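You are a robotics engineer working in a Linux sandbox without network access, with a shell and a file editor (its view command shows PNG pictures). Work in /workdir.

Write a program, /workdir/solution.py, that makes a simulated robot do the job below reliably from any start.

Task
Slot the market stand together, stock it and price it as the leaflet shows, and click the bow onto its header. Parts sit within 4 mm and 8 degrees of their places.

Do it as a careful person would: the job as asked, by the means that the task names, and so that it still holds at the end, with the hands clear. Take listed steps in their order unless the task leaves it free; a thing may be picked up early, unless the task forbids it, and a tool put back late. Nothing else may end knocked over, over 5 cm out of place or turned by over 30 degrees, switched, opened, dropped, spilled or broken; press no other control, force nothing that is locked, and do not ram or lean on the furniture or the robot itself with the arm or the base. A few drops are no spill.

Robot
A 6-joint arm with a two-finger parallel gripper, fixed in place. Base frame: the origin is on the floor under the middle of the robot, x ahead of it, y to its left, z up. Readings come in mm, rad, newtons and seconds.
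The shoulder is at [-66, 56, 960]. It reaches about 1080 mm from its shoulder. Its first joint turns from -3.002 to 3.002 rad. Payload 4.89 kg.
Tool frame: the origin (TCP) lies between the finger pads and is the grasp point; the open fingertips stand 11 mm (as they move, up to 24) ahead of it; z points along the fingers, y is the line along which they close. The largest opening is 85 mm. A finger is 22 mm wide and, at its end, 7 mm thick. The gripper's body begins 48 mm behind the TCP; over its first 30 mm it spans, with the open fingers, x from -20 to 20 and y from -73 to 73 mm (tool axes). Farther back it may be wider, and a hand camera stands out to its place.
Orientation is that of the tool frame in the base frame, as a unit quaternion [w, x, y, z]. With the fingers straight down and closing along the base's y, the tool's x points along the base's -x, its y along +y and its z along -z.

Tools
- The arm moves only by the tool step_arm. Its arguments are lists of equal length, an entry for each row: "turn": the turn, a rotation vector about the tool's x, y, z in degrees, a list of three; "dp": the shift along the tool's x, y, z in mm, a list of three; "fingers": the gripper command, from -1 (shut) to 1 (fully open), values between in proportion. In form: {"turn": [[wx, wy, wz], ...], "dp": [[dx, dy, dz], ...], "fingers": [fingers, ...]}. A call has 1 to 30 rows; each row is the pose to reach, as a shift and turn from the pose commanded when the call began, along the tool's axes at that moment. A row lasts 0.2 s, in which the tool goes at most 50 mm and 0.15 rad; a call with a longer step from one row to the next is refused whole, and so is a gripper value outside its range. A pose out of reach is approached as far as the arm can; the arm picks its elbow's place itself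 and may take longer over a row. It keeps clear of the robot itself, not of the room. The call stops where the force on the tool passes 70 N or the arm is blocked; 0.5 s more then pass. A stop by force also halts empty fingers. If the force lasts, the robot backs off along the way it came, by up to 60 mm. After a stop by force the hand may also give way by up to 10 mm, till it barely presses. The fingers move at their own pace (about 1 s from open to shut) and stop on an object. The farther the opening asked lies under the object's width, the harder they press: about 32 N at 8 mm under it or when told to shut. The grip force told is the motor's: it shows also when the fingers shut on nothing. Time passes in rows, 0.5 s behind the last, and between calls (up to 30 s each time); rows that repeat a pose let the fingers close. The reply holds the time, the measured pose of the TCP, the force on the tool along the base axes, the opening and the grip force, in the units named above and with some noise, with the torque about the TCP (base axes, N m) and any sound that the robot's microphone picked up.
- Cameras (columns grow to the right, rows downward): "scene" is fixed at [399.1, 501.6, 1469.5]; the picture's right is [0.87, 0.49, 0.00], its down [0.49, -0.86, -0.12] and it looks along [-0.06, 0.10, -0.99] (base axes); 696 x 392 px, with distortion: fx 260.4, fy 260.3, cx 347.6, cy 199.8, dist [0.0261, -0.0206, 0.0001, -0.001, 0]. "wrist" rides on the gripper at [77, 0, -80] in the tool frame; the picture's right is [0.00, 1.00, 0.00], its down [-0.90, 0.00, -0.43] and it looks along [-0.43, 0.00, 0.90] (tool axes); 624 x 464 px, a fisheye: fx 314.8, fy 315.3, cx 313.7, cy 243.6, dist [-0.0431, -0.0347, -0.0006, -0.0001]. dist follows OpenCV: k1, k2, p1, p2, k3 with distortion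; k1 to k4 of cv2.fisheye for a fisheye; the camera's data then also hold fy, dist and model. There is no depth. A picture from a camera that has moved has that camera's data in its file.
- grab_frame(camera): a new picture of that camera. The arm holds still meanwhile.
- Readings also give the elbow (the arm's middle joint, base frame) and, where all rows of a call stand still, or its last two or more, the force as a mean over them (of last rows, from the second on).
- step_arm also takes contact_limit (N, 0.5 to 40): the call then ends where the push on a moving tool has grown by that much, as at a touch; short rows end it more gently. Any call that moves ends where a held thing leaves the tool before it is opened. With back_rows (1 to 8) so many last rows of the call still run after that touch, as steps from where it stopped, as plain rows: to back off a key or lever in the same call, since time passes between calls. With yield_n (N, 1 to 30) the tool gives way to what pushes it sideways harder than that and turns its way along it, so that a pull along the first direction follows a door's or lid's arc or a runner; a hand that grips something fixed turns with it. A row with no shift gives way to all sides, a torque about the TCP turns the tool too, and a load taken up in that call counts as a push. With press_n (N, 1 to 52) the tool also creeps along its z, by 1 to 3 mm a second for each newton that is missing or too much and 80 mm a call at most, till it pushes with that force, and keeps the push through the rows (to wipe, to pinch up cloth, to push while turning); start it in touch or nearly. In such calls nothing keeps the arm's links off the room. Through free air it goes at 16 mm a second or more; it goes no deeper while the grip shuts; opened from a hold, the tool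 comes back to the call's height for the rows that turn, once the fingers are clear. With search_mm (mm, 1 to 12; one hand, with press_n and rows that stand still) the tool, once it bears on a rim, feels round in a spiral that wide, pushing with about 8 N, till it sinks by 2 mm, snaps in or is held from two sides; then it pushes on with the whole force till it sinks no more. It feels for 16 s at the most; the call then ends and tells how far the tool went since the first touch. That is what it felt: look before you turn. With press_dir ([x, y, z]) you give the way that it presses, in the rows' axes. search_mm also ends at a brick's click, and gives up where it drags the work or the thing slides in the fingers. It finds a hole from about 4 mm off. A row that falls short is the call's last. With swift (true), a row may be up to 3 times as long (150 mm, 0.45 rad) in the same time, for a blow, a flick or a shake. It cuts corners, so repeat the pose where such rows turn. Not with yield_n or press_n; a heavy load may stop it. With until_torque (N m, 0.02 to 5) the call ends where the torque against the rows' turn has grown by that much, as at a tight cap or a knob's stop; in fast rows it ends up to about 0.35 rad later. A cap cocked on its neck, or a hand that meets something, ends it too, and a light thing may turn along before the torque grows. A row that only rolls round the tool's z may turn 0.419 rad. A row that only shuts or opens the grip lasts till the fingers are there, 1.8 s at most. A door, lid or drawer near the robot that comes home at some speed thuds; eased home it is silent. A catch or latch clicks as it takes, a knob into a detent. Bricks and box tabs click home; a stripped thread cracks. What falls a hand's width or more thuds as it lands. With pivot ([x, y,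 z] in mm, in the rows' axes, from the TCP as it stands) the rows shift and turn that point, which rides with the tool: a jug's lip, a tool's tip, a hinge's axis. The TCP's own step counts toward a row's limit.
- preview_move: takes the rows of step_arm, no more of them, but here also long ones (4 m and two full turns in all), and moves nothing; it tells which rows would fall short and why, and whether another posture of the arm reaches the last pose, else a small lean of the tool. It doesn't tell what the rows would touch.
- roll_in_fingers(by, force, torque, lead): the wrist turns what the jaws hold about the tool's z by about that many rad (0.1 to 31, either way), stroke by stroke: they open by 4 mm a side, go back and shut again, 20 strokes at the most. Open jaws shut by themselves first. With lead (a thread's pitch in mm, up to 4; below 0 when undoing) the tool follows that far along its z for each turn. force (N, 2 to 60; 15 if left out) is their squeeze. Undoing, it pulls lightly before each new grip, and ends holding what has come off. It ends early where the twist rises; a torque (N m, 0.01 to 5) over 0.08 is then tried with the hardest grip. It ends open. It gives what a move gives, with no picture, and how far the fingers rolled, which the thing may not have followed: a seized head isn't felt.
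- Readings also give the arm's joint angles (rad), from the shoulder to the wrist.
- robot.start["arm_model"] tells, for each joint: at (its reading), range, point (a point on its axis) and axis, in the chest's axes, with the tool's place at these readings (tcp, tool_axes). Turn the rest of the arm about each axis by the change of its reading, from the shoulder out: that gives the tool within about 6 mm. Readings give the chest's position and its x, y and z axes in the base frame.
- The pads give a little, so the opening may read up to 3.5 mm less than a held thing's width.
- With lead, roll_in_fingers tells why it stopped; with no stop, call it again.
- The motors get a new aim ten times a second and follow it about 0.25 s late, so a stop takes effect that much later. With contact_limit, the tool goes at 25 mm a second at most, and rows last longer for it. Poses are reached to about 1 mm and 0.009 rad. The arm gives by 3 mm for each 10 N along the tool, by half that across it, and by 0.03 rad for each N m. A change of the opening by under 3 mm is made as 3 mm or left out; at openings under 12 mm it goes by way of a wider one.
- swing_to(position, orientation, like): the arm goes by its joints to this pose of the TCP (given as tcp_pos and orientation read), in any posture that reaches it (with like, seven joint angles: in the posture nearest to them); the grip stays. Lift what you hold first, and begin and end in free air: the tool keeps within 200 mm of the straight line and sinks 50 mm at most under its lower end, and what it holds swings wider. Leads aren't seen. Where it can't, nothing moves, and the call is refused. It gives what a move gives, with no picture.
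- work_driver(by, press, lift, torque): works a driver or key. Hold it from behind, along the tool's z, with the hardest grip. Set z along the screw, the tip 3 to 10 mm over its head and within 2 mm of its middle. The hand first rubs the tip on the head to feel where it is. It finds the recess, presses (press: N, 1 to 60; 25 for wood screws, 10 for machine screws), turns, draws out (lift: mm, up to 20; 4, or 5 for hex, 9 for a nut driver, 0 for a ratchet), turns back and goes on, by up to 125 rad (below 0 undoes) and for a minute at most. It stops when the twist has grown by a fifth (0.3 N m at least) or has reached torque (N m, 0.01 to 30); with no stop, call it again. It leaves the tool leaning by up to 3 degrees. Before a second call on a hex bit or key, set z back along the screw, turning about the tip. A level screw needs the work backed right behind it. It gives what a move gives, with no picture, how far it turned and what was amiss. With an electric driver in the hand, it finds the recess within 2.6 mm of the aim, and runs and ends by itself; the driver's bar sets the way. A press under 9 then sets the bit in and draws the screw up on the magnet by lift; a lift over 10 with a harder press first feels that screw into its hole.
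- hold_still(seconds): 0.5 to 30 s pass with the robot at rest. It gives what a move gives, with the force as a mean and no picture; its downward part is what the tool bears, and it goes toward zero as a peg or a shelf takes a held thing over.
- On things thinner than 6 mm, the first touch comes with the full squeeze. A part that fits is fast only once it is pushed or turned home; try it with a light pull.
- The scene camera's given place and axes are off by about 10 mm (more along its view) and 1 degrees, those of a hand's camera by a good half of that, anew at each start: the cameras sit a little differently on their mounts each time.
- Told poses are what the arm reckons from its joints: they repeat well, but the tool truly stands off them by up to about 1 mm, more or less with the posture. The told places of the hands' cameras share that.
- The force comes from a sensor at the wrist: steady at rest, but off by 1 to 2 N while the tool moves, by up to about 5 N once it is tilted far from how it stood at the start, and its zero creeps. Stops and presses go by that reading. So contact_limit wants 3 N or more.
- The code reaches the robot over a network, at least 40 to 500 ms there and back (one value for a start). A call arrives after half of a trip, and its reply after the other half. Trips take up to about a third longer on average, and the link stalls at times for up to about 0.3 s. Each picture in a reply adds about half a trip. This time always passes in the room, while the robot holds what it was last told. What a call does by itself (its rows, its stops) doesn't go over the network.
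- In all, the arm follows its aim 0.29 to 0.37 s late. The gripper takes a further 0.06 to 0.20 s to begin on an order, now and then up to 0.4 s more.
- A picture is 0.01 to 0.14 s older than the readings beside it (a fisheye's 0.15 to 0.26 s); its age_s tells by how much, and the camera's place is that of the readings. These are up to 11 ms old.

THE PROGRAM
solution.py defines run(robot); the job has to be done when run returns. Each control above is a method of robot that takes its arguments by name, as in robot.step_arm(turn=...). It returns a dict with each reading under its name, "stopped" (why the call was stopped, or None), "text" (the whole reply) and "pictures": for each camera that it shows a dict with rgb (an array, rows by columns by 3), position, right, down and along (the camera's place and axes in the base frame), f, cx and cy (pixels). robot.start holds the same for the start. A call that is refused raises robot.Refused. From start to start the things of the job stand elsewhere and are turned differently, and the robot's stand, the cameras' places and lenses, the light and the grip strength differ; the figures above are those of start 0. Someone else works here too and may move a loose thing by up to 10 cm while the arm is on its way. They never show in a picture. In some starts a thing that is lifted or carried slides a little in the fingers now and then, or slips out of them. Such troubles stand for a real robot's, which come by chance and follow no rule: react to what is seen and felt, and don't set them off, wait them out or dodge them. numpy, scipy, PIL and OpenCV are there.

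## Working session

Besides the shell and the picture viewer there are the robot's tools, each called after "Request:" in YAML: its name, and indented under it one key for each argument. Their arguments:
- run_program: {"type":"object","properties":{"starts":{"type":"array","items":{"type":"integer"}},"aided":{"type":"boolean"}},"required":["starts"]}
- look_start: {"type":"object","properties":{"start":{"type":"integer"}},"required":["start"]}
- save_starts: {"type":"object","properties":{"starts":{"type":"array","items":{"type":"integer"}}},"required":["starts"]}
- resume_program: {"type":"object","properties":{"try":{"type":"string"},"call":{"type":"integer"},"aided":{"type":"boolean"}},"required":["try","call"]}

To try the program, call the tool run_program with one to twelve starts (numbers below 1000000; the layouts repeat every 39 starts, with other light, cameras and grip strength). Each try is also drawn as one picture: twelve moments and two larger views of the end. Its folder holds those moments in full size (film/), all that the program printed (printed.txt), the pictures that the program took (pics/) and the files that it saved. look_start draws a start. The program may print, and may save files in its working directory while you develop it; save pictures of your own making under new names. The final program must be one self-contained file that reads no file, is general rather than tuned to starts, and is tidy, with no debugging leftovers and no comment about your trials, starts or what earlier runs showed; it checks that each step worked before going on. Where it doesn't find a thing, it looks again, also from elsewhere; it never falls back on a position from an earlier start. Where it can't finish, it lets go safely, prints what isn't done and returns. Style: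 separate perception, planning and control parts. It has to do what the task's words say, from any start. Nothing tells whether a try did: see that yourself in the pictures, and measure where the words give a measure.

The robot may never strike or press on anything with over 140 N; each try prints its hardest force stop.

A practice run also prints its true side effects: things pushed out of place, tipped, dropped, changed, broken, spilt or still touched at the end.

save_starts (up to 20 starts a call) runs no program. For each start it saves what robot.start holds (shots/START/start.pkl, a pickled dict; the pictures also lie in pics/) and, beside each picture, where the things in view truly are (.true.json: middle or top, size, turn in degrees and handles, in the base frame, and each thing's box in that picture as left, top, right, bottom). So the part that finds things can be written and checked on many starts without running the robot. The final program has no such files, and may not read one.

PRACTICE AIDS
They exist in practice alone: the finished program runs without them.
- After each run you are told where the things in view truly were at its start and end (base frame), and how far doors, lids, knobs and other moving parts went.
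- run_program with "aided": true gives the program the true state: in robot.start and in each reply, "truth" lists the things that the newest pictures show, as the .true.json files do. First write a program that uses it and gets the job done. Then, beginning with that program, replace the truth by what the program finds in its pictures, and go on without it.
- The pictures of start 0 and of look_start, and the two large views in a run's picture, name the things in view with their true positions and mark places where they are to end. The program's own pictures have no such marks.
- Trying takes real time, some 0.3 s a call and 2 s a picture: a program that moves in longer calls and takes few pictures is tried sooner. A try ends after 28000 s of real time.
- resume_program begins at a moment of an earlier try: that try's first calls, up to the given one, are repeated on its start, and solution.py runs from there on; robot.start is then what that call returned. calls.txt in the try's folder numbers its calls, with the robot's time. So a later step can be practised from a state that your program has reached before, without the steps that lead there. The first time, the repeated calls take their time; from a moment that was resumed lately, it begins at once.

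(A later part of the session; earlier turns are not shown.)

```bash
cd /workdir && cat src/p1.py src/p2.py
```

```text
"""Builds, stocks and prices the market stand as its leaflet shows, and clicks the bow on.

Lengths are in mm and angles in degrees. A pose is a 4 x 4 matrix in the robot's base frame.
A part's own frame has its origin in the middle of its underside; once the part is in the
stand, x points to the stand's right, y to its back and z up.
"""
import collections
import contextlib
import functools
import itertools
import math

import cv2
import numpy as np
from scipy import ndimage
from scipy.spatial.transform import Rotation

# ======================================================================================
# Geometry
# ======================================================================================

X, Y, Z = np.eye(3)
inv = np.linalg.inv


def unit(v):
    v = np.asarray(v, float)
    return v / np.maximum(np.linalg.norm(v, axis=-1, keepdims=True), 1e-9)


def pose_of(axes, origin):
    pose = np.tile(np.eye(4), np.shape(axes)[:-2] + (1, 1))
    pose[..., :3, :3], pose[..., :3, 3] = axes, origin
    return pose


def shift(*offset):
    return pose_of(np.eye(3), np.ravel(offset))


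def turn(axis, degrees):
    return pose_of(Rotation.from_rotvec(np.multiply(axis, math.radians(degrees))).as_matrix(), 0)


def twist(step):
    """The small motion with this shift (mm) and rotation vector (degrees)."""
    return pose_of(Rotation.from_rotvec(np.radians(step[..., 3:])).as_matrix(), step[..., :3])


def apply(pose, points):
    return np.asarray(points, float) @ pose[:3, :3].T + pose[:3, 3]


def apply_all(poses, points):
    return points @ np.swapaxes(poses[..., :3, :3], -1, -2) + poses[..., None, :3, 3]


def rotation_between(a, b):
    """The rotation vector (degrees) that turns pose a into pose b, along a's axes."""
    return np.degrees(Rotation.from_matrix(a[:3, :3].T @ b[:3, :3]).as_rotvec())


def distance(a, b):
    return float(np.linalg.norm(a[:3, 3] - b[:3, 3]))


def angle(a, b):
    return float(np.linalg.norm(rotation_between(a, b)))


def blend(a, b, share):
    axes = (a @ turn(rotation_between(a, b), share))[:3, :3]
    return pose_of(axes, a[:3, 3] + share * (b[:3, 3] - a[:3, 3]))


def yaw_of(pose):
    return math.degrees(math.atan2(pose[1, 0], pose[0, 0]))


def lean_of(pose):
    return math.degrees(math.acos(np.clip(pose[2, 2], -1, 1)))


def at_height(pose, z):
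    return shift(Z * (z - pose[2, 3])) @ pose


# ======================================================================================
# The kit: shapes of its parts, and their places as the leaflet shows them
# ======================================================================================

TABLE = 760.0


def box(x0, x1, y0, y1, z0, z1):
    """A solid is two opposite corners and the number of axes in which it is round."""
    return [x0, y0, z0, x1, y1, z1, 0]


def drum(radius, z0, z1):
    return [-radius, -radius, z0, radius, radius, z1, 2]


def ball(x, y, z, radius):
    return [x - radius, y - radius, z - radius, x + radius, y + radius, z + radius, 3]


def loop(corners, dark=0):
    """Edge samples (point, tangent, direction to the darker side) round a polygon."""
    corners = np.asarray(corners, float)
    return np.vstack([line(a, b, dark * np.cross(Z, unit(b - a)))
                      for a, b in zip(corners, np.roll(corners, -1, 0))])


def line(a, b, dark=(0, 0, 0)):
    a, b = np.asarray(a, float), np.asarray(b, float)
    length = np.linalg.norm(b - a)
    count = max(3, int(1.4 * math.sqrt(length)))
    points = a + np.outer(np.linspace(0, 1, count + 2)[1:-1], b - a)
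    return np.hstack([points, np.tile(np.r_[unit(b - a), dark], (count, 1))])


def rectangle(x, y, z, width, depth, dark=0):
    return loop([(x + i * width / 2, y + j * depth / 2, z)
                 for i, j in ((-1, -1), (1, -1), (1, 1), (-1, 1))], dark)


def circle(x, y, z, radius, dark=0, count=32):
    around = np.arange(count) * 2 * math.pi / count
    out = np.column_stack([np.cos(around), np.sin(around), 0 * around])
    return np.hstack([out * radius + (x, y, z), np.cross(Z, out), -dark * out])


def plate(outline, thickness, normal):
    """The edges of an upright plate whose outline is given as (along, up) pairs."""
    along, half = (Y if normal[0] else X), normal * thickness / 2
    corners = np.array([a * along + z * Z for a, z in outline])
    return np.vstack([loop(corners - half), loop(corners + half)]
                     + [line(c - half, c + half) for c in corners])


def slab(width, depth, height):
    return plate([(-width / 2, 0), (width / 2, 0), (width / 2, height), (-width / 2, height)], depth, Y)


def surface_points(solid, spacing):
    low, high, round_in = np.asarray(solid[:3], float), np.asarray(solid[3:6], float), int(solid[6])
    ticks = [np.linspace(a, b, int((b - a) / spacing) + 2) for a, b in zip(low, high)]
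    grid = np.stack(np.meshgrid(*ticks), -1).reshape(-1, 3)
    points = grid[((grid == low) | (grid == high)).any(1)] - (low + high) / 2
    if round_in:
        points[:, :round_in] = unit(points[:, :round_in]) * np.abs(points[:, :round_in]).max(1, keepdims=True)
    return points + (low + high) / 2


def scattered(points, count):
    """So many of the points, each as far as can be from those before it."""
    chosen, gaps = [], np.full(len(points), np.inf)
    for _ in range(count):
        chosen.append(points[gaps.argmax()])
        gaps = np.minimum(gaps, np.linalg.norm(points - chosen[-1], axis=1))
    return np.array(chosen)


def inside(points, solids, margin=0):
    """Which points lie within the bounds of one of the solids."""
    return ((points[:, None] > solids[:, :3] - margin) & (points[:, None] < solids[:, 3:6] + margin)).all(2).any(1)


def blocked(eye, points, solids):
    """Which of the sight lines from eye to points pass through one of the solids."""
    way = (points - eye)[:, None]
    way = np.where(np.abs(way) < 1e-6, 1e-6, way)
    low, high = (solids[:, :3] + 0.3 - eye) / way, (solids[:, 3:6] - 0.3 - eye) / way
    first, last = np.minimum(low, high).max(2), np.maximum(low, high).min(2)
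    if solids[:, 6].any():
        rounded = np.arange(3) < solids[:, 6:]
        start, way = (eye - (solids[:, :3] + solids[:, 3:6]) / 2) * rounded, way * rounded
        pace = (way ** 2).sum(2) + 1e-12
        nearest = -(way * start).sum(2) / pace
        spread = nearest ** 2 - ((start ** 2).sum(1) - ((solids[:, 3] - solids[:, 0]) / 2 - 0.4) ** 2) / pace
        spread = np.sign(spread) * np.sqrt(np.abs(spread))
        first, last = np.maximum(first, nearest - spread), np.minimum(last, nearest + spread)
    return ((first < last) & (first < 1) & (last > 0)).any(1)


class Shape:
    """Solids, their sharp edges, and the round walls and balls that show as contours.

    Its spots are a sample of points just under the surface; they are coloured up to the height of a cap.
    """

    def __init__(self, solids, edges, walls=(), cap=math.inf):
        self.solids, self.edges, self.walls = np.array(solids, float), np.vstack(edges), walls
        self.low, self.high = self.solids[:, :3].min(0), self.solids[:, 3:6].max(0)
        self.middle, self.small = (self.low + self.high) / 2, (self.high - self.low).max() < 100
        self.hulls = [surface_points(solid, 6) for solid in self.solids]
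        self.skin = np.vstack(self.hulls)
        spots = scattered(self.skin, 100)
        self.spots = spots + 1.5 * np.sign(self.middle - spots) * (self.high - self.low > 8)
        self.cap, self.coloured = cap, self.spots[:, 2] < cap

    def outline(self, eye):
        """The edge samples, with the contours as they are seen from this point.

        An edge beyond a face that is seen nearly edge-on is left out, as it is easily taken for the near one.
        """
        edges, out = self.edges, math.hypot(eye[0], eye[1])
        for axis in np.flatnonzero(self.high - self.low < 8):
            grazed = 0.2 * np.linalg.norm(eye - self.middle) * np.eye(3)[axis]
            for moved in (eye + grazed, eye - grazed):
                edges = edges[~blocked(moved, edges[:, :3], self.solids)]
        edges = [edges]
        for (radius, z0, z1), sign in itertools.product(self.walls, (-1, 1)):
            if out > radius + 3:
                bearing = math.atan2(eye[1], eye[0]) + sign * math.acos(radius / out)
                foot = radius * np.array([math.cos(bearing), math.sin(bearing), 0])
                edges.append(line(foot + z0 * Z, foot + z1 * Z))
        for solid in self.solids[self.solids[:, 6] == 3]:
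            centre, radius = (solid[:3] + solid[3:6]) / 2, (solid[3] - solid[0]) / 2
            near, sight = radius / max(np.linalg.norm(eye - centre), radius + 1), unit(eye - centre)
            across = unit(np.cross(sight, Z) + 1e-6 * X)
            ring = circle(0, 0, radius * near, radius * math.sqrt(1 - near ** 2), count=int(radius ** 2 / 10) + 3)
            ring = (ring.reshape(-1, 3) @ np.array([across, np.cross(sight, across), sight])).reshape(-1, 9)
            ring[:, :3] += centre
            edges.append(ring[~blocked(eye, 3 * ring[:, :3] - 2 * eye, self.solids)])
        return np.vstack(edges)


SIDE_X = 112.0                      # the sides stand this far left and right of the middle
SHELF_Y = (-64.4, -2.7, 59.0)       # front, middle and back shelf
STEP_Z = (41.0, 76.0, 111.0)        # the steps that they rest on, above a side's underside
RISER_Y = (-101.4, -34.0, 28.2, 93.4)
STRIP_Y, HEADER_Y = -105.0, 103.0
SIDE_Z = 7.0                        # a side's underside above the base's
WELL_X, WELL_Z = (-78.75, -26.25, 26.25), 4.0
CARD_X, CARD_Y = 78.2, -8.0


def side_shape():
    outline = [(-80, 0), (-80, 11), (-114.3, 11), (-114.3, 33), (-108.6, 33), (-108.6, 22), (-101.4, 22)]
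    solids = [box(-3, 3, -80, 80, 0, 11), box(-3, 3, -114.3, 112.6, 11, 22), box(-3, 3, -114.3, -108.6, 22, 33),
              box(-3, 3, 93.4, 112.6, 22, 206.5), box(-3, 3, 93.4, 99.4, 206.5, 231),
              box(-3, 3, 106.6, 112.6, 206.5, 231)]
    for y, z, front, back in zip(SHELF_Y, STEP_Z, RISER_Y, RISER_Y[1:]):
        outline += [(front, z), (y - 12, z), (y - 12, z + 12), (y + 12, z + 12), (y + 12, z), (back, z)]
        solids += [box(-3, 3, front, back, 22, z), box(-3, 3, y - 12, y + 12, z, z + 12)]
    outline += [(93.4, 231), (99.4, 231), (99.4, 206.5), (106.6, 206.5), (106.6, 231), (112.6, 231),
                (112.6, 11), (80, 11), (80, 0)]
    return Shape(solids, [plate(outline, 6, X)])


def board_shape(height, notch):
    """The name strip or the header: a board with a notch underneath for each side."""
    outline = [(-128, height), (-128, 0)]
    for x in (-SIDE_X, SIDE_X):
        outline += [(x - 3.6, 0), (x - 3.6, notch), (x + 3.6, notch), (x + 3.6, 0)]
    return Shape([box(-128, 128, -3, 3, 0, height)], [plate(outline + [(128, 0), (128, height)], 6, Y)])


def clip_shape(width=17.6):
    """The bow's clip; it narrows with the bow when that is squeezed."""
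    return Shape([box(-width / 2, width / 2, -6.1, 6.1, 0, 27.5)],
                 [slab(width, 12.2, 27.5), rectangle(0, 0, 11.5, width, 12.2)])


BASE = Shape([box(-135, 135, -116, 116, 0, 18)],
             [slab(270, 232, 18)] + [rectangle(x, 0, 18, 9, 164, dark=1) for x in (-SIDE_X, SIDE_X)])
SIDE = side_shape()
STRIP = board_shape(26, 8)
HEADER = board_shape(62, 12)
SHELF = Shape([box(-128, 128, -28, 28, 0, 14)],
              [slab(256, 56, 14), rectangle(CARD_X, CARD_Y, 14, 47, 5, dark=1)]
              + [rectangle(x, 0, 14, 9, 27, dark=1) for x in (-SIDE_X, SIDE_X)]
              + [circle(x, 0, 14, 21.75, dark=1) for x in WELL_X])
CARD = Shape([box(-22, 22, -1, 1, 0, 48)], [slab(44, 2, 48)])
FIZZER = Shape([drum(20, 0, 24), ball(0, 0, 24, 20)], [circle(0, 0, 0, 20)], walls=[(20, 0, 24)])
CANDLE = Shape([drum(20, 0, 50)], [circle(0, 0, 0, 20), circle(0, 0, 49.5, 19.8)], walls=[(20, 0, 49)])
LOTION = Shape([drum(20, 0, 46), drum(15, 46, 50), drum(12, 50, 72)],
               [circle(0, 0, 0, 20), circle(0, 0, 46, 20), circle(0, 0, 71.5, 11.8), circle(0, 0, 52.5, 12.2)],
               walls=[(20, 0, 46), (12, 53, 71)], cap=52)
BOW = Shape(list(clip_shape().solids) + [ball(*lobe) for lobe in (
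    (-30, 6, 20, 6), (-29, -5, 15, 5), (-29, 3, 39, 9), (-28, -1, 29, 11), (-26, -6, 49, 9), (-23, 0, 29, 10),
    (-23, -3, 52, 11), (-18, -2, 50, 10), (-17, -11, 58, 5), (-15, 1, 32, 8), (-10, 4, 57, 9), (-1, 3, 50, 9),
    (0, 4, 60, 10), (1, 1, 43, 9), (3, -2, 31, 7), (12, 1, 48, 11), (14, 1, 55, 11), (18, 9, 55, 6), (21, 0, 33, 10),
    (25, -5, 51, 9), (26, 6, 25, 5), (26, -2, 44, 12), (29, 4, 36, 7), (31, -1, 27, 9), (32, 6, 20, 5))],
            [clip_shape().edges])

RACK_X, RACK_Y = (-127.9, -91.8), -31.6
HOLDER_X, HOLDER_Y = (-45.0, 12.0, 69.0), -134.2
STRIP_STORE, HEADER_STORE, STUB = (0, 109, 8), (0, 138, 8), (123.7, -112.0, 8)
TRAY = Shape([box(-144.7, 144.7, -149, 149, 0, 8), box(120.7, 126.7, -127, -97, 8, 26)]
             + [box(x - 9, x + 9, RACK_Y - 90, RACK_Y + 90, 8, 20) for x in RACK_X]
             + [box(x - 26.5, x + 26.5, HOLDER_Y - 6, HOLDER_Y + 6, 8, 21.5) for x in HOLDER_X]
             + [box(x - 10, x + 10, y - 8, y + 8, 8, 20) for x in (-70, 70) for y in (109, 138)],
             [slab(289.4, 298, 8), slab(6, 30, 18) + np.r_[STUB, np.zeros(6)]]
             + [rectangle(x, RACK_Y, 20, *size) for x in RACK_X for size in ((18, 180), (8.5, 164, 1))]
             + [rectangle(x, HOLDER_Y, 21.5, *size) for x in HOLDER_X for size in ((53, 12), (47, 5, 1))])


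def leaflet_shape():
    """The leaflet leans back by 14 degrees; its printed frames help to find it."""
    sheet = np.vstack([rectangle(0, 156.5, 0, 420, 297), rectangle(134.5, 67.5, 0, 119, 105, dark=1),
                       line((-200, 143, 0), (200, 143, 0)), line((-200, 274, 0), (200, 274, 0))]
                      + [line((x, 18, 0), (x, 274, 0)) for x in (-67, 67)]
                      + [circle(x, y, 0, 10, dark=1, count=8) for x in (100, 123, 146) for y in (39, 66, 93)])
    leaning = (sheet.reshape(-1, 3) @ turn(X, 76)[:3, :3].T).reshape(-1, 9)
    return Shape([box(-210, 210, z / 4 + 0.5, z / 4 + 8, z - 12, z) for z in range(12, 301, 12)], [leaning])


LEAFLET = leaflet_shape()


# How far a thing at rest strays from where it is expected: three shifts and three turns.
PLAY = {BASE: (3, 3, 0, 0, 0, 1), TRAY: (3, 3, 0, 0, 0, 1), SIDE: (2, 3, 0, 0, 1.5, 1), STRIP: (3, 2, 0, 1.5, 0, 1),
        HEADER: (3, 2, 0, 2, 0, 1), SHELF: (3, 3, 0, 0, 0, 1.5), CARD: (2, 2, 0, 3, 0, 2), BOW: (2, 1.5, 0.5, 1, 1, 1),
        FIZZER: (3, 3, 0, 0, 0, 0), CANDLE: (3, 3, 0, 0, 0, 0), LOTION: (3, 3, 0, 0, 0, 0)}
LYING_PLAY, FALLEN_PLAY = (3, 3, 1, 2, 2, 4), (4, 4, 4, 6, 6, 6)

# Where the tray holds things that can't stand by themselves.
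RACKS = {SIDE: [shift(x, RACK_Y, 8) for x in RACK_X], STRIP: [shift(STRIP_STORE)], HEADER: [shift(HEADER_STORE)],
         CARD: [shift(x, HOLDER_Y, 8) for x in HOLDER_X],
         BOW: [shift(STUB) @ shift(0, 0, 8.3) @ turn(Z, yaw) for yaw in (90, -90)]}

# The leaflet's shelves from front to back: the kind of goods, their colours from left to right, the card's colour.
STOCK = (("fizzer", FIZZER, ("pink", "blue", "yellow"), "yellow"),
         ("candle", CANDLE, ("green", "orange", "purple"), "green"),
         ("lotion", LOTION, ("blue", "pink", "green"), "blue"))


class Place:
    """Where a part belongs: on one other place's part, or across two of them."""

    def __init__(self, name, shape, colour, supports, offset):
        self.name, self.shape, self.colour, self.supports, self.offset = name, shape, colour, supports, offset
        self.part = None

    @property
    def pose(self):
        poses = [(place.pose if place.part is None else place.part.pose) for place in self.supports]
        if len(poses) == 1:
            return poses[0] @ shift(self.offset)
        left, right = (apply(pose, self.offset) for pose in poses)
        return shift((left + right) / 2) @ turn(Z, math.degrees(math.atan2(*(right - left)[1::-1])))


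def leaflet_places(base):
    """All places, in the order of the leaflet's steps."""
    foot = Place("base", BASE, None, [], None)
    foot.part = base
    sides = [Place(f"{name} side", SIDE, None, [foot], (x, 0, SIDE_Z))
             for name, x in (("left", -SIDE_X), ("right", SIDE_X))]
    strip = Place("name strip", STRIP, "teal", sides, (0, STRIP_Y, 14))
    shelves = [Place(f"{name} shelf", SHELF, None, sides, (0, y, z))
               for name, y, z in zip(("front", "middle", "back"), SHELF_Y, STEP_Z)]
    goods = [Place(f"{colour} {kind}", shape, colour, [shelf], (x, 0, WELL_Z + 1.2 * (shape is FIZZER)))
             for shelf, (kind, shape, colours, _) in zip(shelves, STOCK) for colour, x in zip(colours, WELL_X)]
    cards = [Place(f"{colour} card", CARD, colour, [shelf], (CARD_X, CARD_Y, WELL_Z))
             for shelf, (*_, colour) in zip(shelves, STOCK)]
    header = Place("header", HEADER, "pink", sides, (0, HEADER_Y, 194.5))
    return [*sides, strip, *shelves, *goods, *cards, header, Place("bow", BOW, "pink", [header], (0, 0, 51))]
```

```bash
cd /workdir && cat src/p4.py src/p5.py
```

```text
# ======================================================================================
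# Planning
# ======================================================================================

SHOULDER = np.array([60.0, 0.0, 960.0])     # where the arm's first two axes meet
UPPER_ARM, FOREARM, WRIST_OFFSET, WRIST_LINK, HAND, LINK_RADIUS = 425.0, 392.0, 134.0, 100.0, 242.1, 52
CAMERA_IN_TOOL = pose_of(np.column_stack([Y, unit([-0.903, 0, -0.43]), unit([-0.43, 0, 0.903])]), (77, 0, -80))
HAND_BODY = np.array([box(-20, 20, -38, 38, -80, -48), drum(38, -160, -78), box(-57, 0, -20, 20, -120, -80),
                      box(0, 100, -22, 22, -112, -76)])
FINGERS_DOWN = pose_of(np.column_stack([-Y, -X, -Z]), 0)


def dot(a, b):
    return (a * b).sum(-1, keepdims=True)


def posture(poses):
    """For tool poses: the reach to spare (below zero if there is none), and points along the arm's links."""
    along, wrist = poses[..., :3, 2], poses[..., :3, 3] - HAND * poses[..., :3, 2] - SHOULDER
    bearing = np.arctan2(wrist[..., 1:2], wrist[..., :1]) - np.arcsin(
        np.minimum(WRIST_OFFSET / np.linalg.norm(wrist[..., :2], axis=-1, keepdims=True), 1))
    out = np.cos(bearing) * X + np.sin(bearing) * Y
    left = np.cross(Z, out)
    link = unit(np.cross(along, left))
    knuckle = wrist - WRIST_LINK * link
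    end = knuckle - WRIST_OFFSET * left
    span = np.linalg.norm(end, axis=-1, keepdims=True)
    rise = np.arccos(np.clip((UPPER_ARM ** 2 + span ** 2 - FOREARM ** 2) / (2 * UPPER_ARM * span), -1, 1))
    elbow = UPPER_ARM * (unit(end) * np.cos(rise) + np.cross(unit(end), left) * np.sin(rise))
    roll = np.arctan2(dot(np.cross(-link, poses[..., :3, 0]), along), dot(-link, poses[..., :3, 0]))
    spare = np.minimum(UPPER_ARM + FOREARM - span, 2 * (165 - np.degrees(np.abs(roll))))
    spare = np.min([spare, span - 300, dot(elbow, out) + 130, 400 * (0.9 - np.abs(dot(along, left)))], 0)
    joints = [wrist + 80 * along, wrist - 20 * along, wrist, knuckle - 30 * link, end - 20 * left, elbow]
    points = [a + share * (b - a) for a, b in zip(joints, joints[1:]) for share in (0, 0.17, 0.33, 0.5, 0.67, 0.83)]
    return spare[..., 0], np.stack(points, -2) + SHOULDER


@functools.lru_cache(None)
def hand_points(opening, width, spacing=14):
    """Points on the hand at this opening, with the fingertips as far out as they come on this width."""
    fingers = finger_boxes(opening)
    fingers[:2, 5] = tip_depth(width)
    groups = (fingers[:4], 6), (fingers[4:], spacing), (HAND_BODY, 14)
    return np.vstack([surface_points(solid, step) for solids, step in groups for solid in solids])


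class Terrain:
    """How high things stand over the table, on a grid of millimetres round the stand's base.

    Nothing is known of the table beyond the kit, so the ground is taken to rise there, except round a fallen board.
    """

    def __init__(self, scene, things):
        self.into = shift(900, 500, 0) @ inv(at_height(scene.base.pose, 0))
        heights = np.full((1100, 1800), TABLE, np.float32)
        _, self.front, _ = apply(self.into @ scene.base.pose, BASE.low)
        right, back, _ = apply(self.into @ scene.tray.pose, TRAY.skin).max(0).astype(int)
        heights[:, right + 105:] = heights[back + 60:] = TABLE + 140
        for board in scene.loose(STRIP, HEADER):
            if board.pose is not None and lean_of(board.pose) > 45:
                ends = apply(self.into @ board.pose, board.shape.middle + np.outer((-100, 100), X))
                cv2.line(heights, *ends[:, :2].astype(int).tolist(), TABLE, 170)
        heights[:, right + 175:] = heights[back + 160:] = TABLE + 330
        hulls = [apply(self.into @ t.pose, hull) for t in things if t.pose is not None for hull in t.shape.hulls]
        kit = np.full_like(heights, TABLE)
        for hull in sorted(hulls, key=lambda points: points[:, 2].max()):
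            cv2.fillConvexPoly(kit, cv2.convexHull((16 * hull[:, :2]).astype(np.int32)), hull[:, 2].max(), shift=4)
        self.grown = {0: np.maximum(heights, kit)}

    def height(self, points, margin=0):
        if margin not in self.grown:
            self.grown[margin] = cv2.dilate(self.grown[0], np.ones((2 * margin + 1,) * 2))
        cells = (points @ self.into[:2, :3].T + self.into[:2, 3] + 0.5).astype(int)
        return self.grown[margin][cells[..., 1].clip(0, 1099), cells[..., 0].clip(0, 1799)]

    def ground(self, centre, reach):
        """Points round a centre on which things may rest."""
        points = plane_grid(shift(centre), int(reach / 2), 4.0).reshape(-1, 3)
        points[:, 2] = self.height(points)
        return points[(points[:, 2] < TABLE + 135) & (self.inward(points) > -70)]

    def inward(self, points):
        """How far points are behind the front of the base, which is near the table's edge."""
        return points @ self.into[1, :3] + self.into[1, 3] - self.front

    def lift(self, poses, points, margin):
        """How far each pose must rise for its points to pass over everything, margin mm to all sides."""
        points = apply_all(poses, points)
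        return (self.height(points, margin) + margin - points[..., 2]).max(-1)

    def arm_lift(self, poses):
        links = posture(poses)[1]
        return (self.height(links, LINK_RADIUS) + LINK_RADIUS - links[..., 2]).max(-1)

    def fall(self, points):
        """How far a thing would fall from these points; near the table's front edge it may reach the floor."""
        return points[..., 2] - self.height(points) + 300 * np.clip((40 - self.inward(points)) / 80, 0, 1)


def raised(poses, height):
    poses = np.array(poses)
    poses[..., 2, 3] += height
    return poses


def bearing_of(spot):
    return math.degrees(math.atan2(spot[1], spot[0]))


def facing(spot):
    """An upright frame at this spot whose y points away from the robot."""
    return shift(spot) @ turn(Z, bearing_of(spot) - 90)


def viewpoint(terrain, spot, span, heading, slant, swing=0):
    """A free tool pose from which the wrist camera sees the spot, clear of the fingers, or None.

    The camera keeps as near as it can to this distance and this slant from the robot's side.
    It is swung out to the right, and rolled by heading.
    """
    changes = sorted(itertools.product(range(-30, 50, 5), (1, 0.85, 1.2, 0.7, 1.5), (1, 0.6)),
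                     key=lambda change: abs(change[0]) + 60 * abs(change[1] - 1) + 50 * (1 - change[2]))
    for more, scale, share in changes:
        pose = (facing(spot) @ turn(X, slant + more) @ turn(Y, share * swing) @ turn(Z, heading + 180)
                @ shift(0, 0, scale * span) @ turn(X, 170) @ inv(CAMERA_IN_TOOL))
        if posture(pose)[0] > 15 and (terrain is None or (
                terrain.arm_lift(pose) < -10 and terrain.lift(pose, hand_points(85, 0), 15) < 0)):
            return pose
    return None


def table_spot(bearing):
    return apply(turn(Z, bearing), (750, 0, TABLE))


def lookout(bearing):
    """A tool pose high over the table at this bearing."""
    return viewpoint(None, table_spot(bearing), 540, 0, 15)


def attitude(pose):
    """The tool's swing from pointing down, and its roll from having the camera towards the robot."""
    local = inv(facing(pose[:3, 3])) @ pose
    swing = unit(np.cross(-Z, local[:3, 2])) * (180 - lean_of(local))
    return np.r_[swing[:2], yaw_of(inv(turn(swing, 1) @ FINGERS_DOWN) @ local)]


def attitude_poses(spots, attitudes):
    bearings = np.degrees(np.arctan2(spots[:, 1], spots[:, 0])) - 90
    none = np.zeros((len(spots), 3))
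    return (twist(np.c_[spots, np.outer(bearings, Z)]) @ twist(np.c_[none, attitudes * (1, 1, 0)])
            @ FINGERS_DOWN @ twist(np.c_[none, attitudes * Z]))


def route(start, goal, terrain, opening, margin=12, load=None, sag=0):
    """Tool poses from start to goal that keep a margin from everything, or None.

    A load (points in the tool frame) is kept low over the table, but so high that it may sag by so much.
    """
    between_tips = np.linspace(-Y, Y, 7) * opening / 2 + tip_depth(opening) * Z
    points = np.vstack([hand_points(int(opening), int(opening)), between_tips])
    step = 26 if load is None else 12
    ends, turns = np.array([start[:3, 3], goal[:3, 3]]), np.array([attitude(start), attitude(goal)])
    outward, floor = unit(ends.mean(0) * (1, 1, 0)), ends[:, 2].min()
    timings = [(0, 1), (0, 0), (1, 1)] if np.abs(turns[1] - turns[0]).max() > 25 else []
    best, least = None, math.inf
    for share, out in itertools.product((0.5, 0, 1), (0, -50, 50, -110, -220)):
        for before, after in [(share, share)] + timings:
            via = ends[0] + share * (ends[1] - ends[0]) + out * outward
            marks = np.c_[[ends[0], via, via, ends[1]], turns[0] + np.outer((0, before, after, 1), turns[1] - turns[0])]
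            steps = [np.linspace(a, b, 2 + int(np.linalg.norm((b - a) * (1, 1, 0, 3.3, 3.3, 3.3)) / step))[1:]
                     for a, b in zip(marks, marks[1:]) if np.abs(a - b).max() > 1e-6]
            path = np.vstack([marks[:1]] + steps + [marks[-1:]])
            if step * len(path) > least:
                continue
            poses = raised(attitude_poses(path[:, :3], path[:, 3:]), floor - path[:, 2])
            lift = np.maximum(terrain.lift(poses, points, margin) + 3, 0)
            if load is not None:
                lift = np.maximum(lift, terrain.lift(poses, load, margin) + 3 + sag)
            lift += np.maximum(1.3 * terrain.arm_lift(raised(poses, lift)), 0)
            lift[[0, -1]] = np.maximum(lift[[0, -1]], ends[:, 2] - floor)
            apart = np.abs(np.subtract.outer(*[np.arange(len(lift))] * 2))
            lift = (lift - (apart - 1).clip(0) * 18).max(1)
            lift = np.minimum(np.maximum.accumulate(lift), np.maximum.accumulate(lift[::-1])[::-1])
            poses = np.concatenate([[start], raised(poses, lift), [goal]])
            cost = step + np.abs(np.diff(poses[:, 2, 3]))
            if load is not None:
                middles = apply_all(poses[1:], load.mean(0, keepdims=True))[:, 0]
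                cost *= 1 + terrain.fall(middles).clip(0) / 70
            if cost.sum() < least and posture(poses[1:-1])[0].min() > min(3, posture(poses[[0, -1]])[0].min() - 2):
                best, least = poses[1:], cost.sum()
    return best


def plan_withdrawal(pose, terrain, opening):
    """Where open fingers that can't rise any more can slide to, off what is between them, to gain most reach."""
    ways = np.array([[pose @ shift(apply(turn(Y, slant), -far * Z)) for far in range(0, 61, 5)]
                     for slant in range(-90, 91, 10)])
    spare, touch = posture(ways)[0], terrain.lift(ways, hand_points(int(opening), int(opening), 5), 1).clip(0)
    free = (spare.min(1) > np.minimum(3, spare[:, 0] - 1)) & (touch.max(1) <= touch[:, 0])
    gain = free * (terrain.arm_lift(ways[:, -1]) < 0) * (spare[:, -1] + 0.7 * (ways[:, -1] - pose)[:, 2, 3])
    return ways[gain.argmax(), -1] if gain.max() > 0 else pose


Pinch = collections.namedtuple("Pinch", "axis width bites")     # bites: pad spots on the part, each with a cost
Handling = collections.namedtuple("Handling", "pinches leans entry home push give", defaults=[0])
Plan = collections.namedtuple("Plan", "cost grip lean opening width goal")


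def round_pinches(heights):
    return [Pinch(apply(turn(Z, yaw), X), 40, [((0, 0, z), cost) for z, cost in heights]) for yaw in range(0, 180, 10)]


def plate_pinch(width, heights, places):
    return [Pinch(Y, width, [((x, 0, z), cost + off) for z, cost in heights for x, off in places])]


def edge_pinch(height):
    """For a lying board: by its long edges, with the fingertips past its underside or just short of it."""
    return [Pinch(Z, height, [((x, y, height / 2), (x / 40) ** 2 + abs(y) / 4)
                              for x in range(-90, 91, 15) for y in (-7.7, -4, 4, 7.7)])]


# For each shape: how the fingers can take it; how far it can lean to suit the hand (degrees);
# how deep it goes into its place; below which height it is past all ledges; how hard it is pushed home (N);
# and how far the fingers may squeeze it, if it is soft.
HANDLING = {
    SIDE: Handling([Pinch(X, 6, [((0, -2.7, 73), 0), ((0, -2.7, 79), 1), ((0, -12, 68), 0.5)])],
                   0, 11, 4, 18),
    STRIP: Handling(plate_pinch(6, [(23, 0), (25, 0.5), (27, 1.5), (28, 2.5)],
                                [(x, (x / 25) ** 2) for x in range(-27, 28, 9)]) + edge_pinch(26), 6, 19, 3.5, 15),
    HEADER: Handling(plate_pinch(6, [(45, 0), (52, 1), (10, 5)], [(x, (x / 45) ** 2) for x in range(-60, 61, 20)])
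                     + edge_pinch(62), 6, 37, 7, 15),
    SHELF: Handling(plate_pinch(56, [(10, 0), (13, 1.5), (16, 4)], [(x, (x / 35) ** 2) for x in range(-60, 61, 20)]),
                    9, 12, 5, 15),
    CARD: Handling(plate_pinch(2, [(42, 0)], [(0, 0), (-8, 0.5), (8, 0.5)]), 0, 10, 4.5, 6),
    FIZZER: Handling(round_pinches([(22, 0), (26, 1)]), 0, 10, 5, 6),
    CANDLE: Handling(round_pinches([(33, 0), (25, 0.5), (39, 0.7)]), 0, 10, 5, 6),
    LOTION: Handling(round_pinches([(36, 0), (28, 0.5), (41, 0.7)]), 0, 10, 5, 6),
    TRAY: Handling([Pinch(Y, 12, [((HOLDER_X[1], HOLDER_Y, 20), 0)])], 0, 0, 0, 0),
    BOW: Handling([Pinch(X, 78, [((0, 0, 38), 0), ((0, 0, 29), 2), ((0, 0, 45), 2)])], 0, 12, 6, 20, give=14)}


@functools.lru_cache(None)
def grips(shape):
    """All tool poses in a shape's frame that pinch it with the hand's body clear of it; their widths and costs."""
    found, depths = [], [(9, 0)] + [(4, 3)] * bool(shape.walls or shape is BOW)
    for axis, width, bites in HANDLING[shape].pinches:
        width -= HANDLING[shape].give
        down = -Z if abs(axis[2]) < 0.5 else Y
        for (bite, cost), sign, (depth, shallow) in itertools.product(bites, (1, -1), depths):
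            for tilt in range(-180, 180, 15 if shape.walls else 5):
                grip = (shift(bite) @ turn(axis, tilt) @ shift(down * (depth - tip_depth(width)))
                        @ pose_of(np.column_stack([np.cross(sign * axis, down), sign * axis, down]), 0))
                if not inside(apply(inv(grip), shape.skin[::3]), HAND_BODY, 5).any():
                    found.append((grip, width, cost + shallow))
    return [np.array(column) for column in zip(*found)]


def crowding(terrain, poses, opening, width):
    """A cost for how close the hand comes to other things."""
    points = hand_points(int(round(opening)), width, 5)
    touch = max(terrain.lift(poses, points, 0), terrain.lift(poses, points[points[:, 2] > -10], 1))
    return ((touch > 0) * (12 + touch) + 1.5 * (terrain.lift(poses, points[points[:, 2] < 5], 3) > 0)
            + 0.7 * (terrain.lift(poses, points[points[:, 2] < 5], 6) > 0))


def leaning(lean):
    """How a board stands once the fingers have leant it over in its rack."""
    return shift(0, 0, 12) @ turn(X, lean) @ shift(0, 0, -12)


def way_out(tool):
    """The direction, as steep as can be, in which open fingers leave a part without brushing it."""
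    closing, slope = tool[:3, 1], tool[2, 1]
    return unit(Z - slope * closing - slope ** 4 * tool[:3, 2])


def release_opening(width):
    return min(max(width + 7, 14), 85)


def plan_move(part, pose, goals, terrain, tried=(), along=(0, 0, 0)):
    """The best way to take a part from a pose and put it at one of the goals (pose, cost), or None.

    Tool poses like those that have been tried in vain are avoided, and so are those whose y is against along.
    """
    handling, (poses, widths, costs) = HANDLING[part.shape], grips(part.shape)
    leans = np.arange(-handling.leans, handling.leans + 1, 3) if lean_of(pose) < 20 else np.zeros(1)
    picks = np.array([pose @ leaning(lean) for lean in leans])[:, None] @ poses
    puts = np.array([goal for goal, _ in goals])[:, None] @ poses

    def awkward(tools):
        tilt = np.degrees(np.arccos(np.clip(-tools[..., 2, 2], -1, 1)))
        away = dot(tools[..., :3, 0], unit(tools[..., :3, 3] * (1, 1, 0)))[..., 0]
        return ((tilt / 45) ** 2 + ((tilt - 62).clip(0) / 8) ** 2 + 1000 * (tilt > 100)
                + 6 * tools[..., 2, 1] ** 2 + 0.3 * (1 + away) ** 2)

    again = sum(3 * (np.abs((picks - tool)[..., :3, :] * (50, 50, 50, 1)).max((-1, -2)) < 7) for tool in tried)
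    again = again + 1000 * (picks[..., :3, 1] @ along < 0)
    guess = ((awkward(picks) + costs + again + np.abs(leans)[:, None] / 4)[:, None]
             + awkward(puts) + np.array([cost for _, cost in goals])[:, None])
    best, order = None, np.argsort(guess, axis=None)[:6000]
    for some in np.array_split(order, 1 + len(order) // 150):
        lean, goal, grip = np.unravel_index(some, guess.shape)
        pick, put, cost = picks[lean, grip], puts[goal, grip], guess[lean, goal, grip]
        if cost[0] > (best.cost if best else 60):
            break
        spare = posture(np.array([pick, raised(pick, 45), put, raised(put, handling.entry + 10)]))[0].min(0)
        cost = cost + np.clip((20 - spare) / 8, 0, None)
        for k in np.flatnonzero((spare > 4) & (terrain.arm_lift(pick) < 0) & (terrain.arm_lift(put) < 0)):
            width = widths[grip[k]]
            if cost[k] > (best.cost if best else 60):
                continue
            cost[k] += crowding(terrain, put[k], release_opening(width + handling.give), width)
            sway = abs(math.sin(math.radians(leans[lean[k]]))) * max(part.shape.high[2] - 12, 10)
            for slack, tight in ((7, 0), (4.5, 0.5), (3, 1.2), (1.5, 3)):
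                opening = min(max(width + handling.give + 2 * (slack + sway), 12), 85)
                total = cost[k] + tight + crowding(terrain, pick[k], opening, width)
                if total < (best.cost if best else 60):
                    best = Plan(total, poses[grip[k]], leans[lean[k]], opening, width, goals[goal[k]][0])
    return best


def plan_pulls(board, place, terrain, stand_pulls):
    """How far to pull the stand and the tray towards the table's front, so that the arm can set a board."""
    trials = []
    for stand, tray in sorted(itertools.product(stand_pulls, (0, 25, 50, 80)), key=lambda pair: pair[0] + 2 * pair[1]):
        trouble = (stand + 2 * tray) / 10
        if not trials or trouble < min(trials)[0]:
            plan = plan_move(board, board.pose @ shift(0, -tray, 0), [(place.pose @ shift(0, -stand, 0), 0)], terrain)
            trials.append((trouble + (plan.cost if plan else 100), stand, tray))
    note('pulls', board.name, [(round(float(c), 1), s, t) for c, s, t in trials])  #DEV
    return min(trials)[1:]


def free_rests(shape, scene, terrain):
    """Poses in which a shape may stand or lie on or beside the tray, with room round it."""
    spots = apply(scene.tray.pose, [(x, y, 8 * (x < 150))
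                                    for x in (*range(-60, 121, 10), 195) for y in range(-100, 91, 10)])
    room = sum(terrain.height(spots, margin) < spots[:, 2] + 2 for margin in (25, 32, 40, 50, 60))
    return [shift(spot) @ turn(Z, yaw_of(scene.tray.pose)) @ rest
            for spot in scattered(spots[room == room.max()], 3) for rest in rests(shape, 45) if room.max()]


def high_rests(board, scene):
    """Poses in which a board may lie with room for a finger under it: on the candles, or across the bare sides."""
    candles = [place for place in scene.places if place.shape is CANDLE]
    [shelf], spots = candles[0].supports, []
    if all(place.part for place in candles):
        spots = [((a + b) / 2, -8, WELL_Z + CANDLE.high[2]) for a, b in zip(WELL_X, WELL_X[1:])]
    elif shelf.part is None and all(side.part for side in shelf.supports):
        spots = [(0, 0, 12)]
    return [shelf.pose @ shift(spot) @ rest for spot in spots for rest in rests(board, 180)]


def plan_regrip(part, goals, scene, terrain, tried):
    """A move to a resting pose from where a part gets to its goals, if it has any; or None.

    A board that stands on its head has to be laid down first, whichever way round.
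    """
    if part.shape in (SIDE, CARD) and goals:
        return None
    high, stops = goals and part.shape in (STRIP, HEADER), []
    for pose in high_rests(part.shape, scene) if high else free_rests(part.shape, scene, terrain):
        onward = plan_move(part, pose, goals or [(pose, 0)], terrain)
        spins = range(0, 360, 30) if part.shape.walls else (0,)
        stops += [(pose @ turn(Z, spin), onward.cost + 3) for spin in spins if onward]
        stops += [(pose, 20)] * bool(high and not onward and lean_of(part.pose) > 120)
    return plan_move(part, part.pose, stops, terrain, tried) if stops else None


def fingertips(frame, opening):
    """The tool pose that has the fingertips at a frame's origin, pointing down its z and closing along its y."""
    return frame @ turn(Y, 180) @ shift(0, 0, -tip_depth(opening))


def brink(tray, along):
    """A frame on the table under the tray's right edge, whose y points in over the tray."""
    return tray.pose @ shift(TRAY.high[0], along, 0) @ turn(Z, 90)


def astride(edge, out, height, opening, tilt=12):
    """A tool pose with one fingertip so far outside an edge, and the other raised over the tray by the tilt."""
    return fingertips(edge @ shift(0, -out, height) @ turn(X, tilt) @ shift(0, opening / 2, 0), opening)


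def lying_frame(card):
    """A level frame at the middle of a lying card, whose y points to the card's top."""
    return shift(card.middle) @ turn(Z, math.degrees(math.atan2(-card.pose[0, 2], card.pose[1, 2])))


def plan_brink(tray, terrain):
    """How far along the tray's right edge the hand has room to tip a card up, or None."""
    for along in (10, -15, 35, -40, 60):
        pose = astride(brink(tray, along), 1, 16, 48)
        if posture(pose)[0] > 10 and terrain.arm_lift(pose) < 0 and terrain.lift(pose, hand_points(48, 48), 5) < 0:
            return along
    return None


def plan_drag(start, goal, terrain):
    """The tool poses in which the fingertips press on a lying card and take it from one lying frame to another.

    A card only turns with the fingers while it slides, so it is turned on a detour; and it lags a little.
    """
    frames = [start, goal]
    if distance(start, goal) > 25 or angle(start, goal) > 2.5:
        far = apply(goal, (0, 40 + angle(start, goal) / 3, 0))
        frames[1:1] = pose_of(blend(start, goal, 0.6)[:3, :3], far), goal @ shift(0, 15, 0)
    frames[-1] = shift(1.2 * unit((goal - frames[-2])[:3, 3])) @ goal
    ways = [fingertips(np.array(frames) @ shift(0, 2, 1) @ turn(Z, spin), 22) for spin in range(0, 360, 90)]
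    return min(ways, key=lambda way: max(abs(attitude(pose)[2]) for pose in way)
               + 40 * max(terrain.lift(way[0], hand_points(22, 22), 0), 0))


def plan_straighten(upright, terrain):
    """A tool pose round the top of a card that stands in this pose, and the opening to close to.

    Under the header the hand has to lean forwards; then it can't pinch, and only hems the card's edge in.
    """
    for tilt, depth, opening in ((0, 15, 0), (15, 6, 4), (22, 6, 4.5)):
        for swing, spin in itertools.product((0, 15, 30, -15), (0, 180)):
            frame = upright @ shift(0, 0, CARD.high[2]) @ turn(X, tilt) @ turn(Y, swing) @ shift(0, 0, -depth)
            pose = fingertips(frame @ turn(Z, spin), opening)
            if (posture(np.array([pose, raised(pose, 30)]))[0].min() > 4 and terrain.arm_lift(pose) < 0
                    and terrain.lift(pose, hand_points(30, 0, 5), 2) < 0):
                return pose, opening
    return None, None


def goals_in(place):
    """The ways in which a part may sit in its place, each with a cost; labels should face the front."""
    yaws = range(0, 360, 30) if place.shape.walls else (0, 180) if place.shape is BOW else (0,)
    return [(place.pose @ turn(Z, yaw), 4 * (yaw > 0 and place.shape in (CANDLE, LOTION))) for yaw in yaws]


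# ======================================================================================
# Control
# ======================================================================================


class Setback(Exception):
    """A step went wrong in a way that another try may mend."""


class Arm:
    """Moves the tool through poses and keeps the latest readings."""

    def __init__(self, robot):
        self.robot, self.snaps, self.leaning = robot, 0, False
        self.read(robot.start)
        self.aim, self.arrivals, self.opening = self.pose, 1, self.width

    def read(self, reply):
        w, x, y, z = reply["orientation"]
        self.pose = pose_of(Rotation.from_quat([x, y, z, w]).as_matrix(), reply["tcp_pos"])
        self.width, self.text = reply["grip_width"], reply["text"]
        self.snaps += "snap" in self.text
        self.force = np.array(reply.get("mean force", reply["wrist_force"]), float)

    def rows(self, poses, **options):
        """One call of step_arm; returns why it was stopped, if it was."""
        fingers = float(np.clip(self.opening / 42.5 - 1, -1, 1))
        try:
            reply = self.robot.step_arm(turn=[rotation_between(self.aim, pose).tolist() for pose in poses],
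                                        dp=[(inv(self.aim) @ pose)[:3, 3].tolist() for pose in poses],
                                        fingers=[fingers] * len(poses), **options)
        except self.robot.Refused as refusal:
            raise Setback(f"a move was refused ({refusal})")
        self.read(reply)
        if reply["stopped"] or "press_n" in options or distance(self.pose, poses[-1]) > 12:
            self.aim, self.arrivals = self.pose, 0
        else:
            self.aim = poses[-1]
        leant, self.leaning = self.leaning, "leant on" in self.text
        return "the arm touched something" if self.leaning and not leant else reply["stopped"]

    def follow(self, poses, stride=45, **options):
        """Goes through the poses in straight lines; returns why it was stopped, if it was."""
        rows, last = [], self.aim
        for pose in poses:
            count = max(1, math.ceil(distance(last, pose) / stride), math.ceil(angle(last, pose) / 8))
            rows += [blend(last, pose, (k + 1) / count) for k in range(count)]
            last = pose
        for start in range(0, len(rows), 30):
            stopped = self.rows(rows[start:start + 30], **options)
            if stopped:
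                return stopped
            if "out of reach" in self.text:
                return "out of reach"
        return None

    def settle(self):
        """Comes to rest in free air, where the readings tell which pose is really commanded."""
        self.rows([self.aim])
        self.arrivals += 1
        self.aim = blend(self.aim, self.pose, max(1 / self.arrivals, 0.15))

    def set_fingers(self, opening):
        self.opening = opening
        self.rows([self.aim])
```

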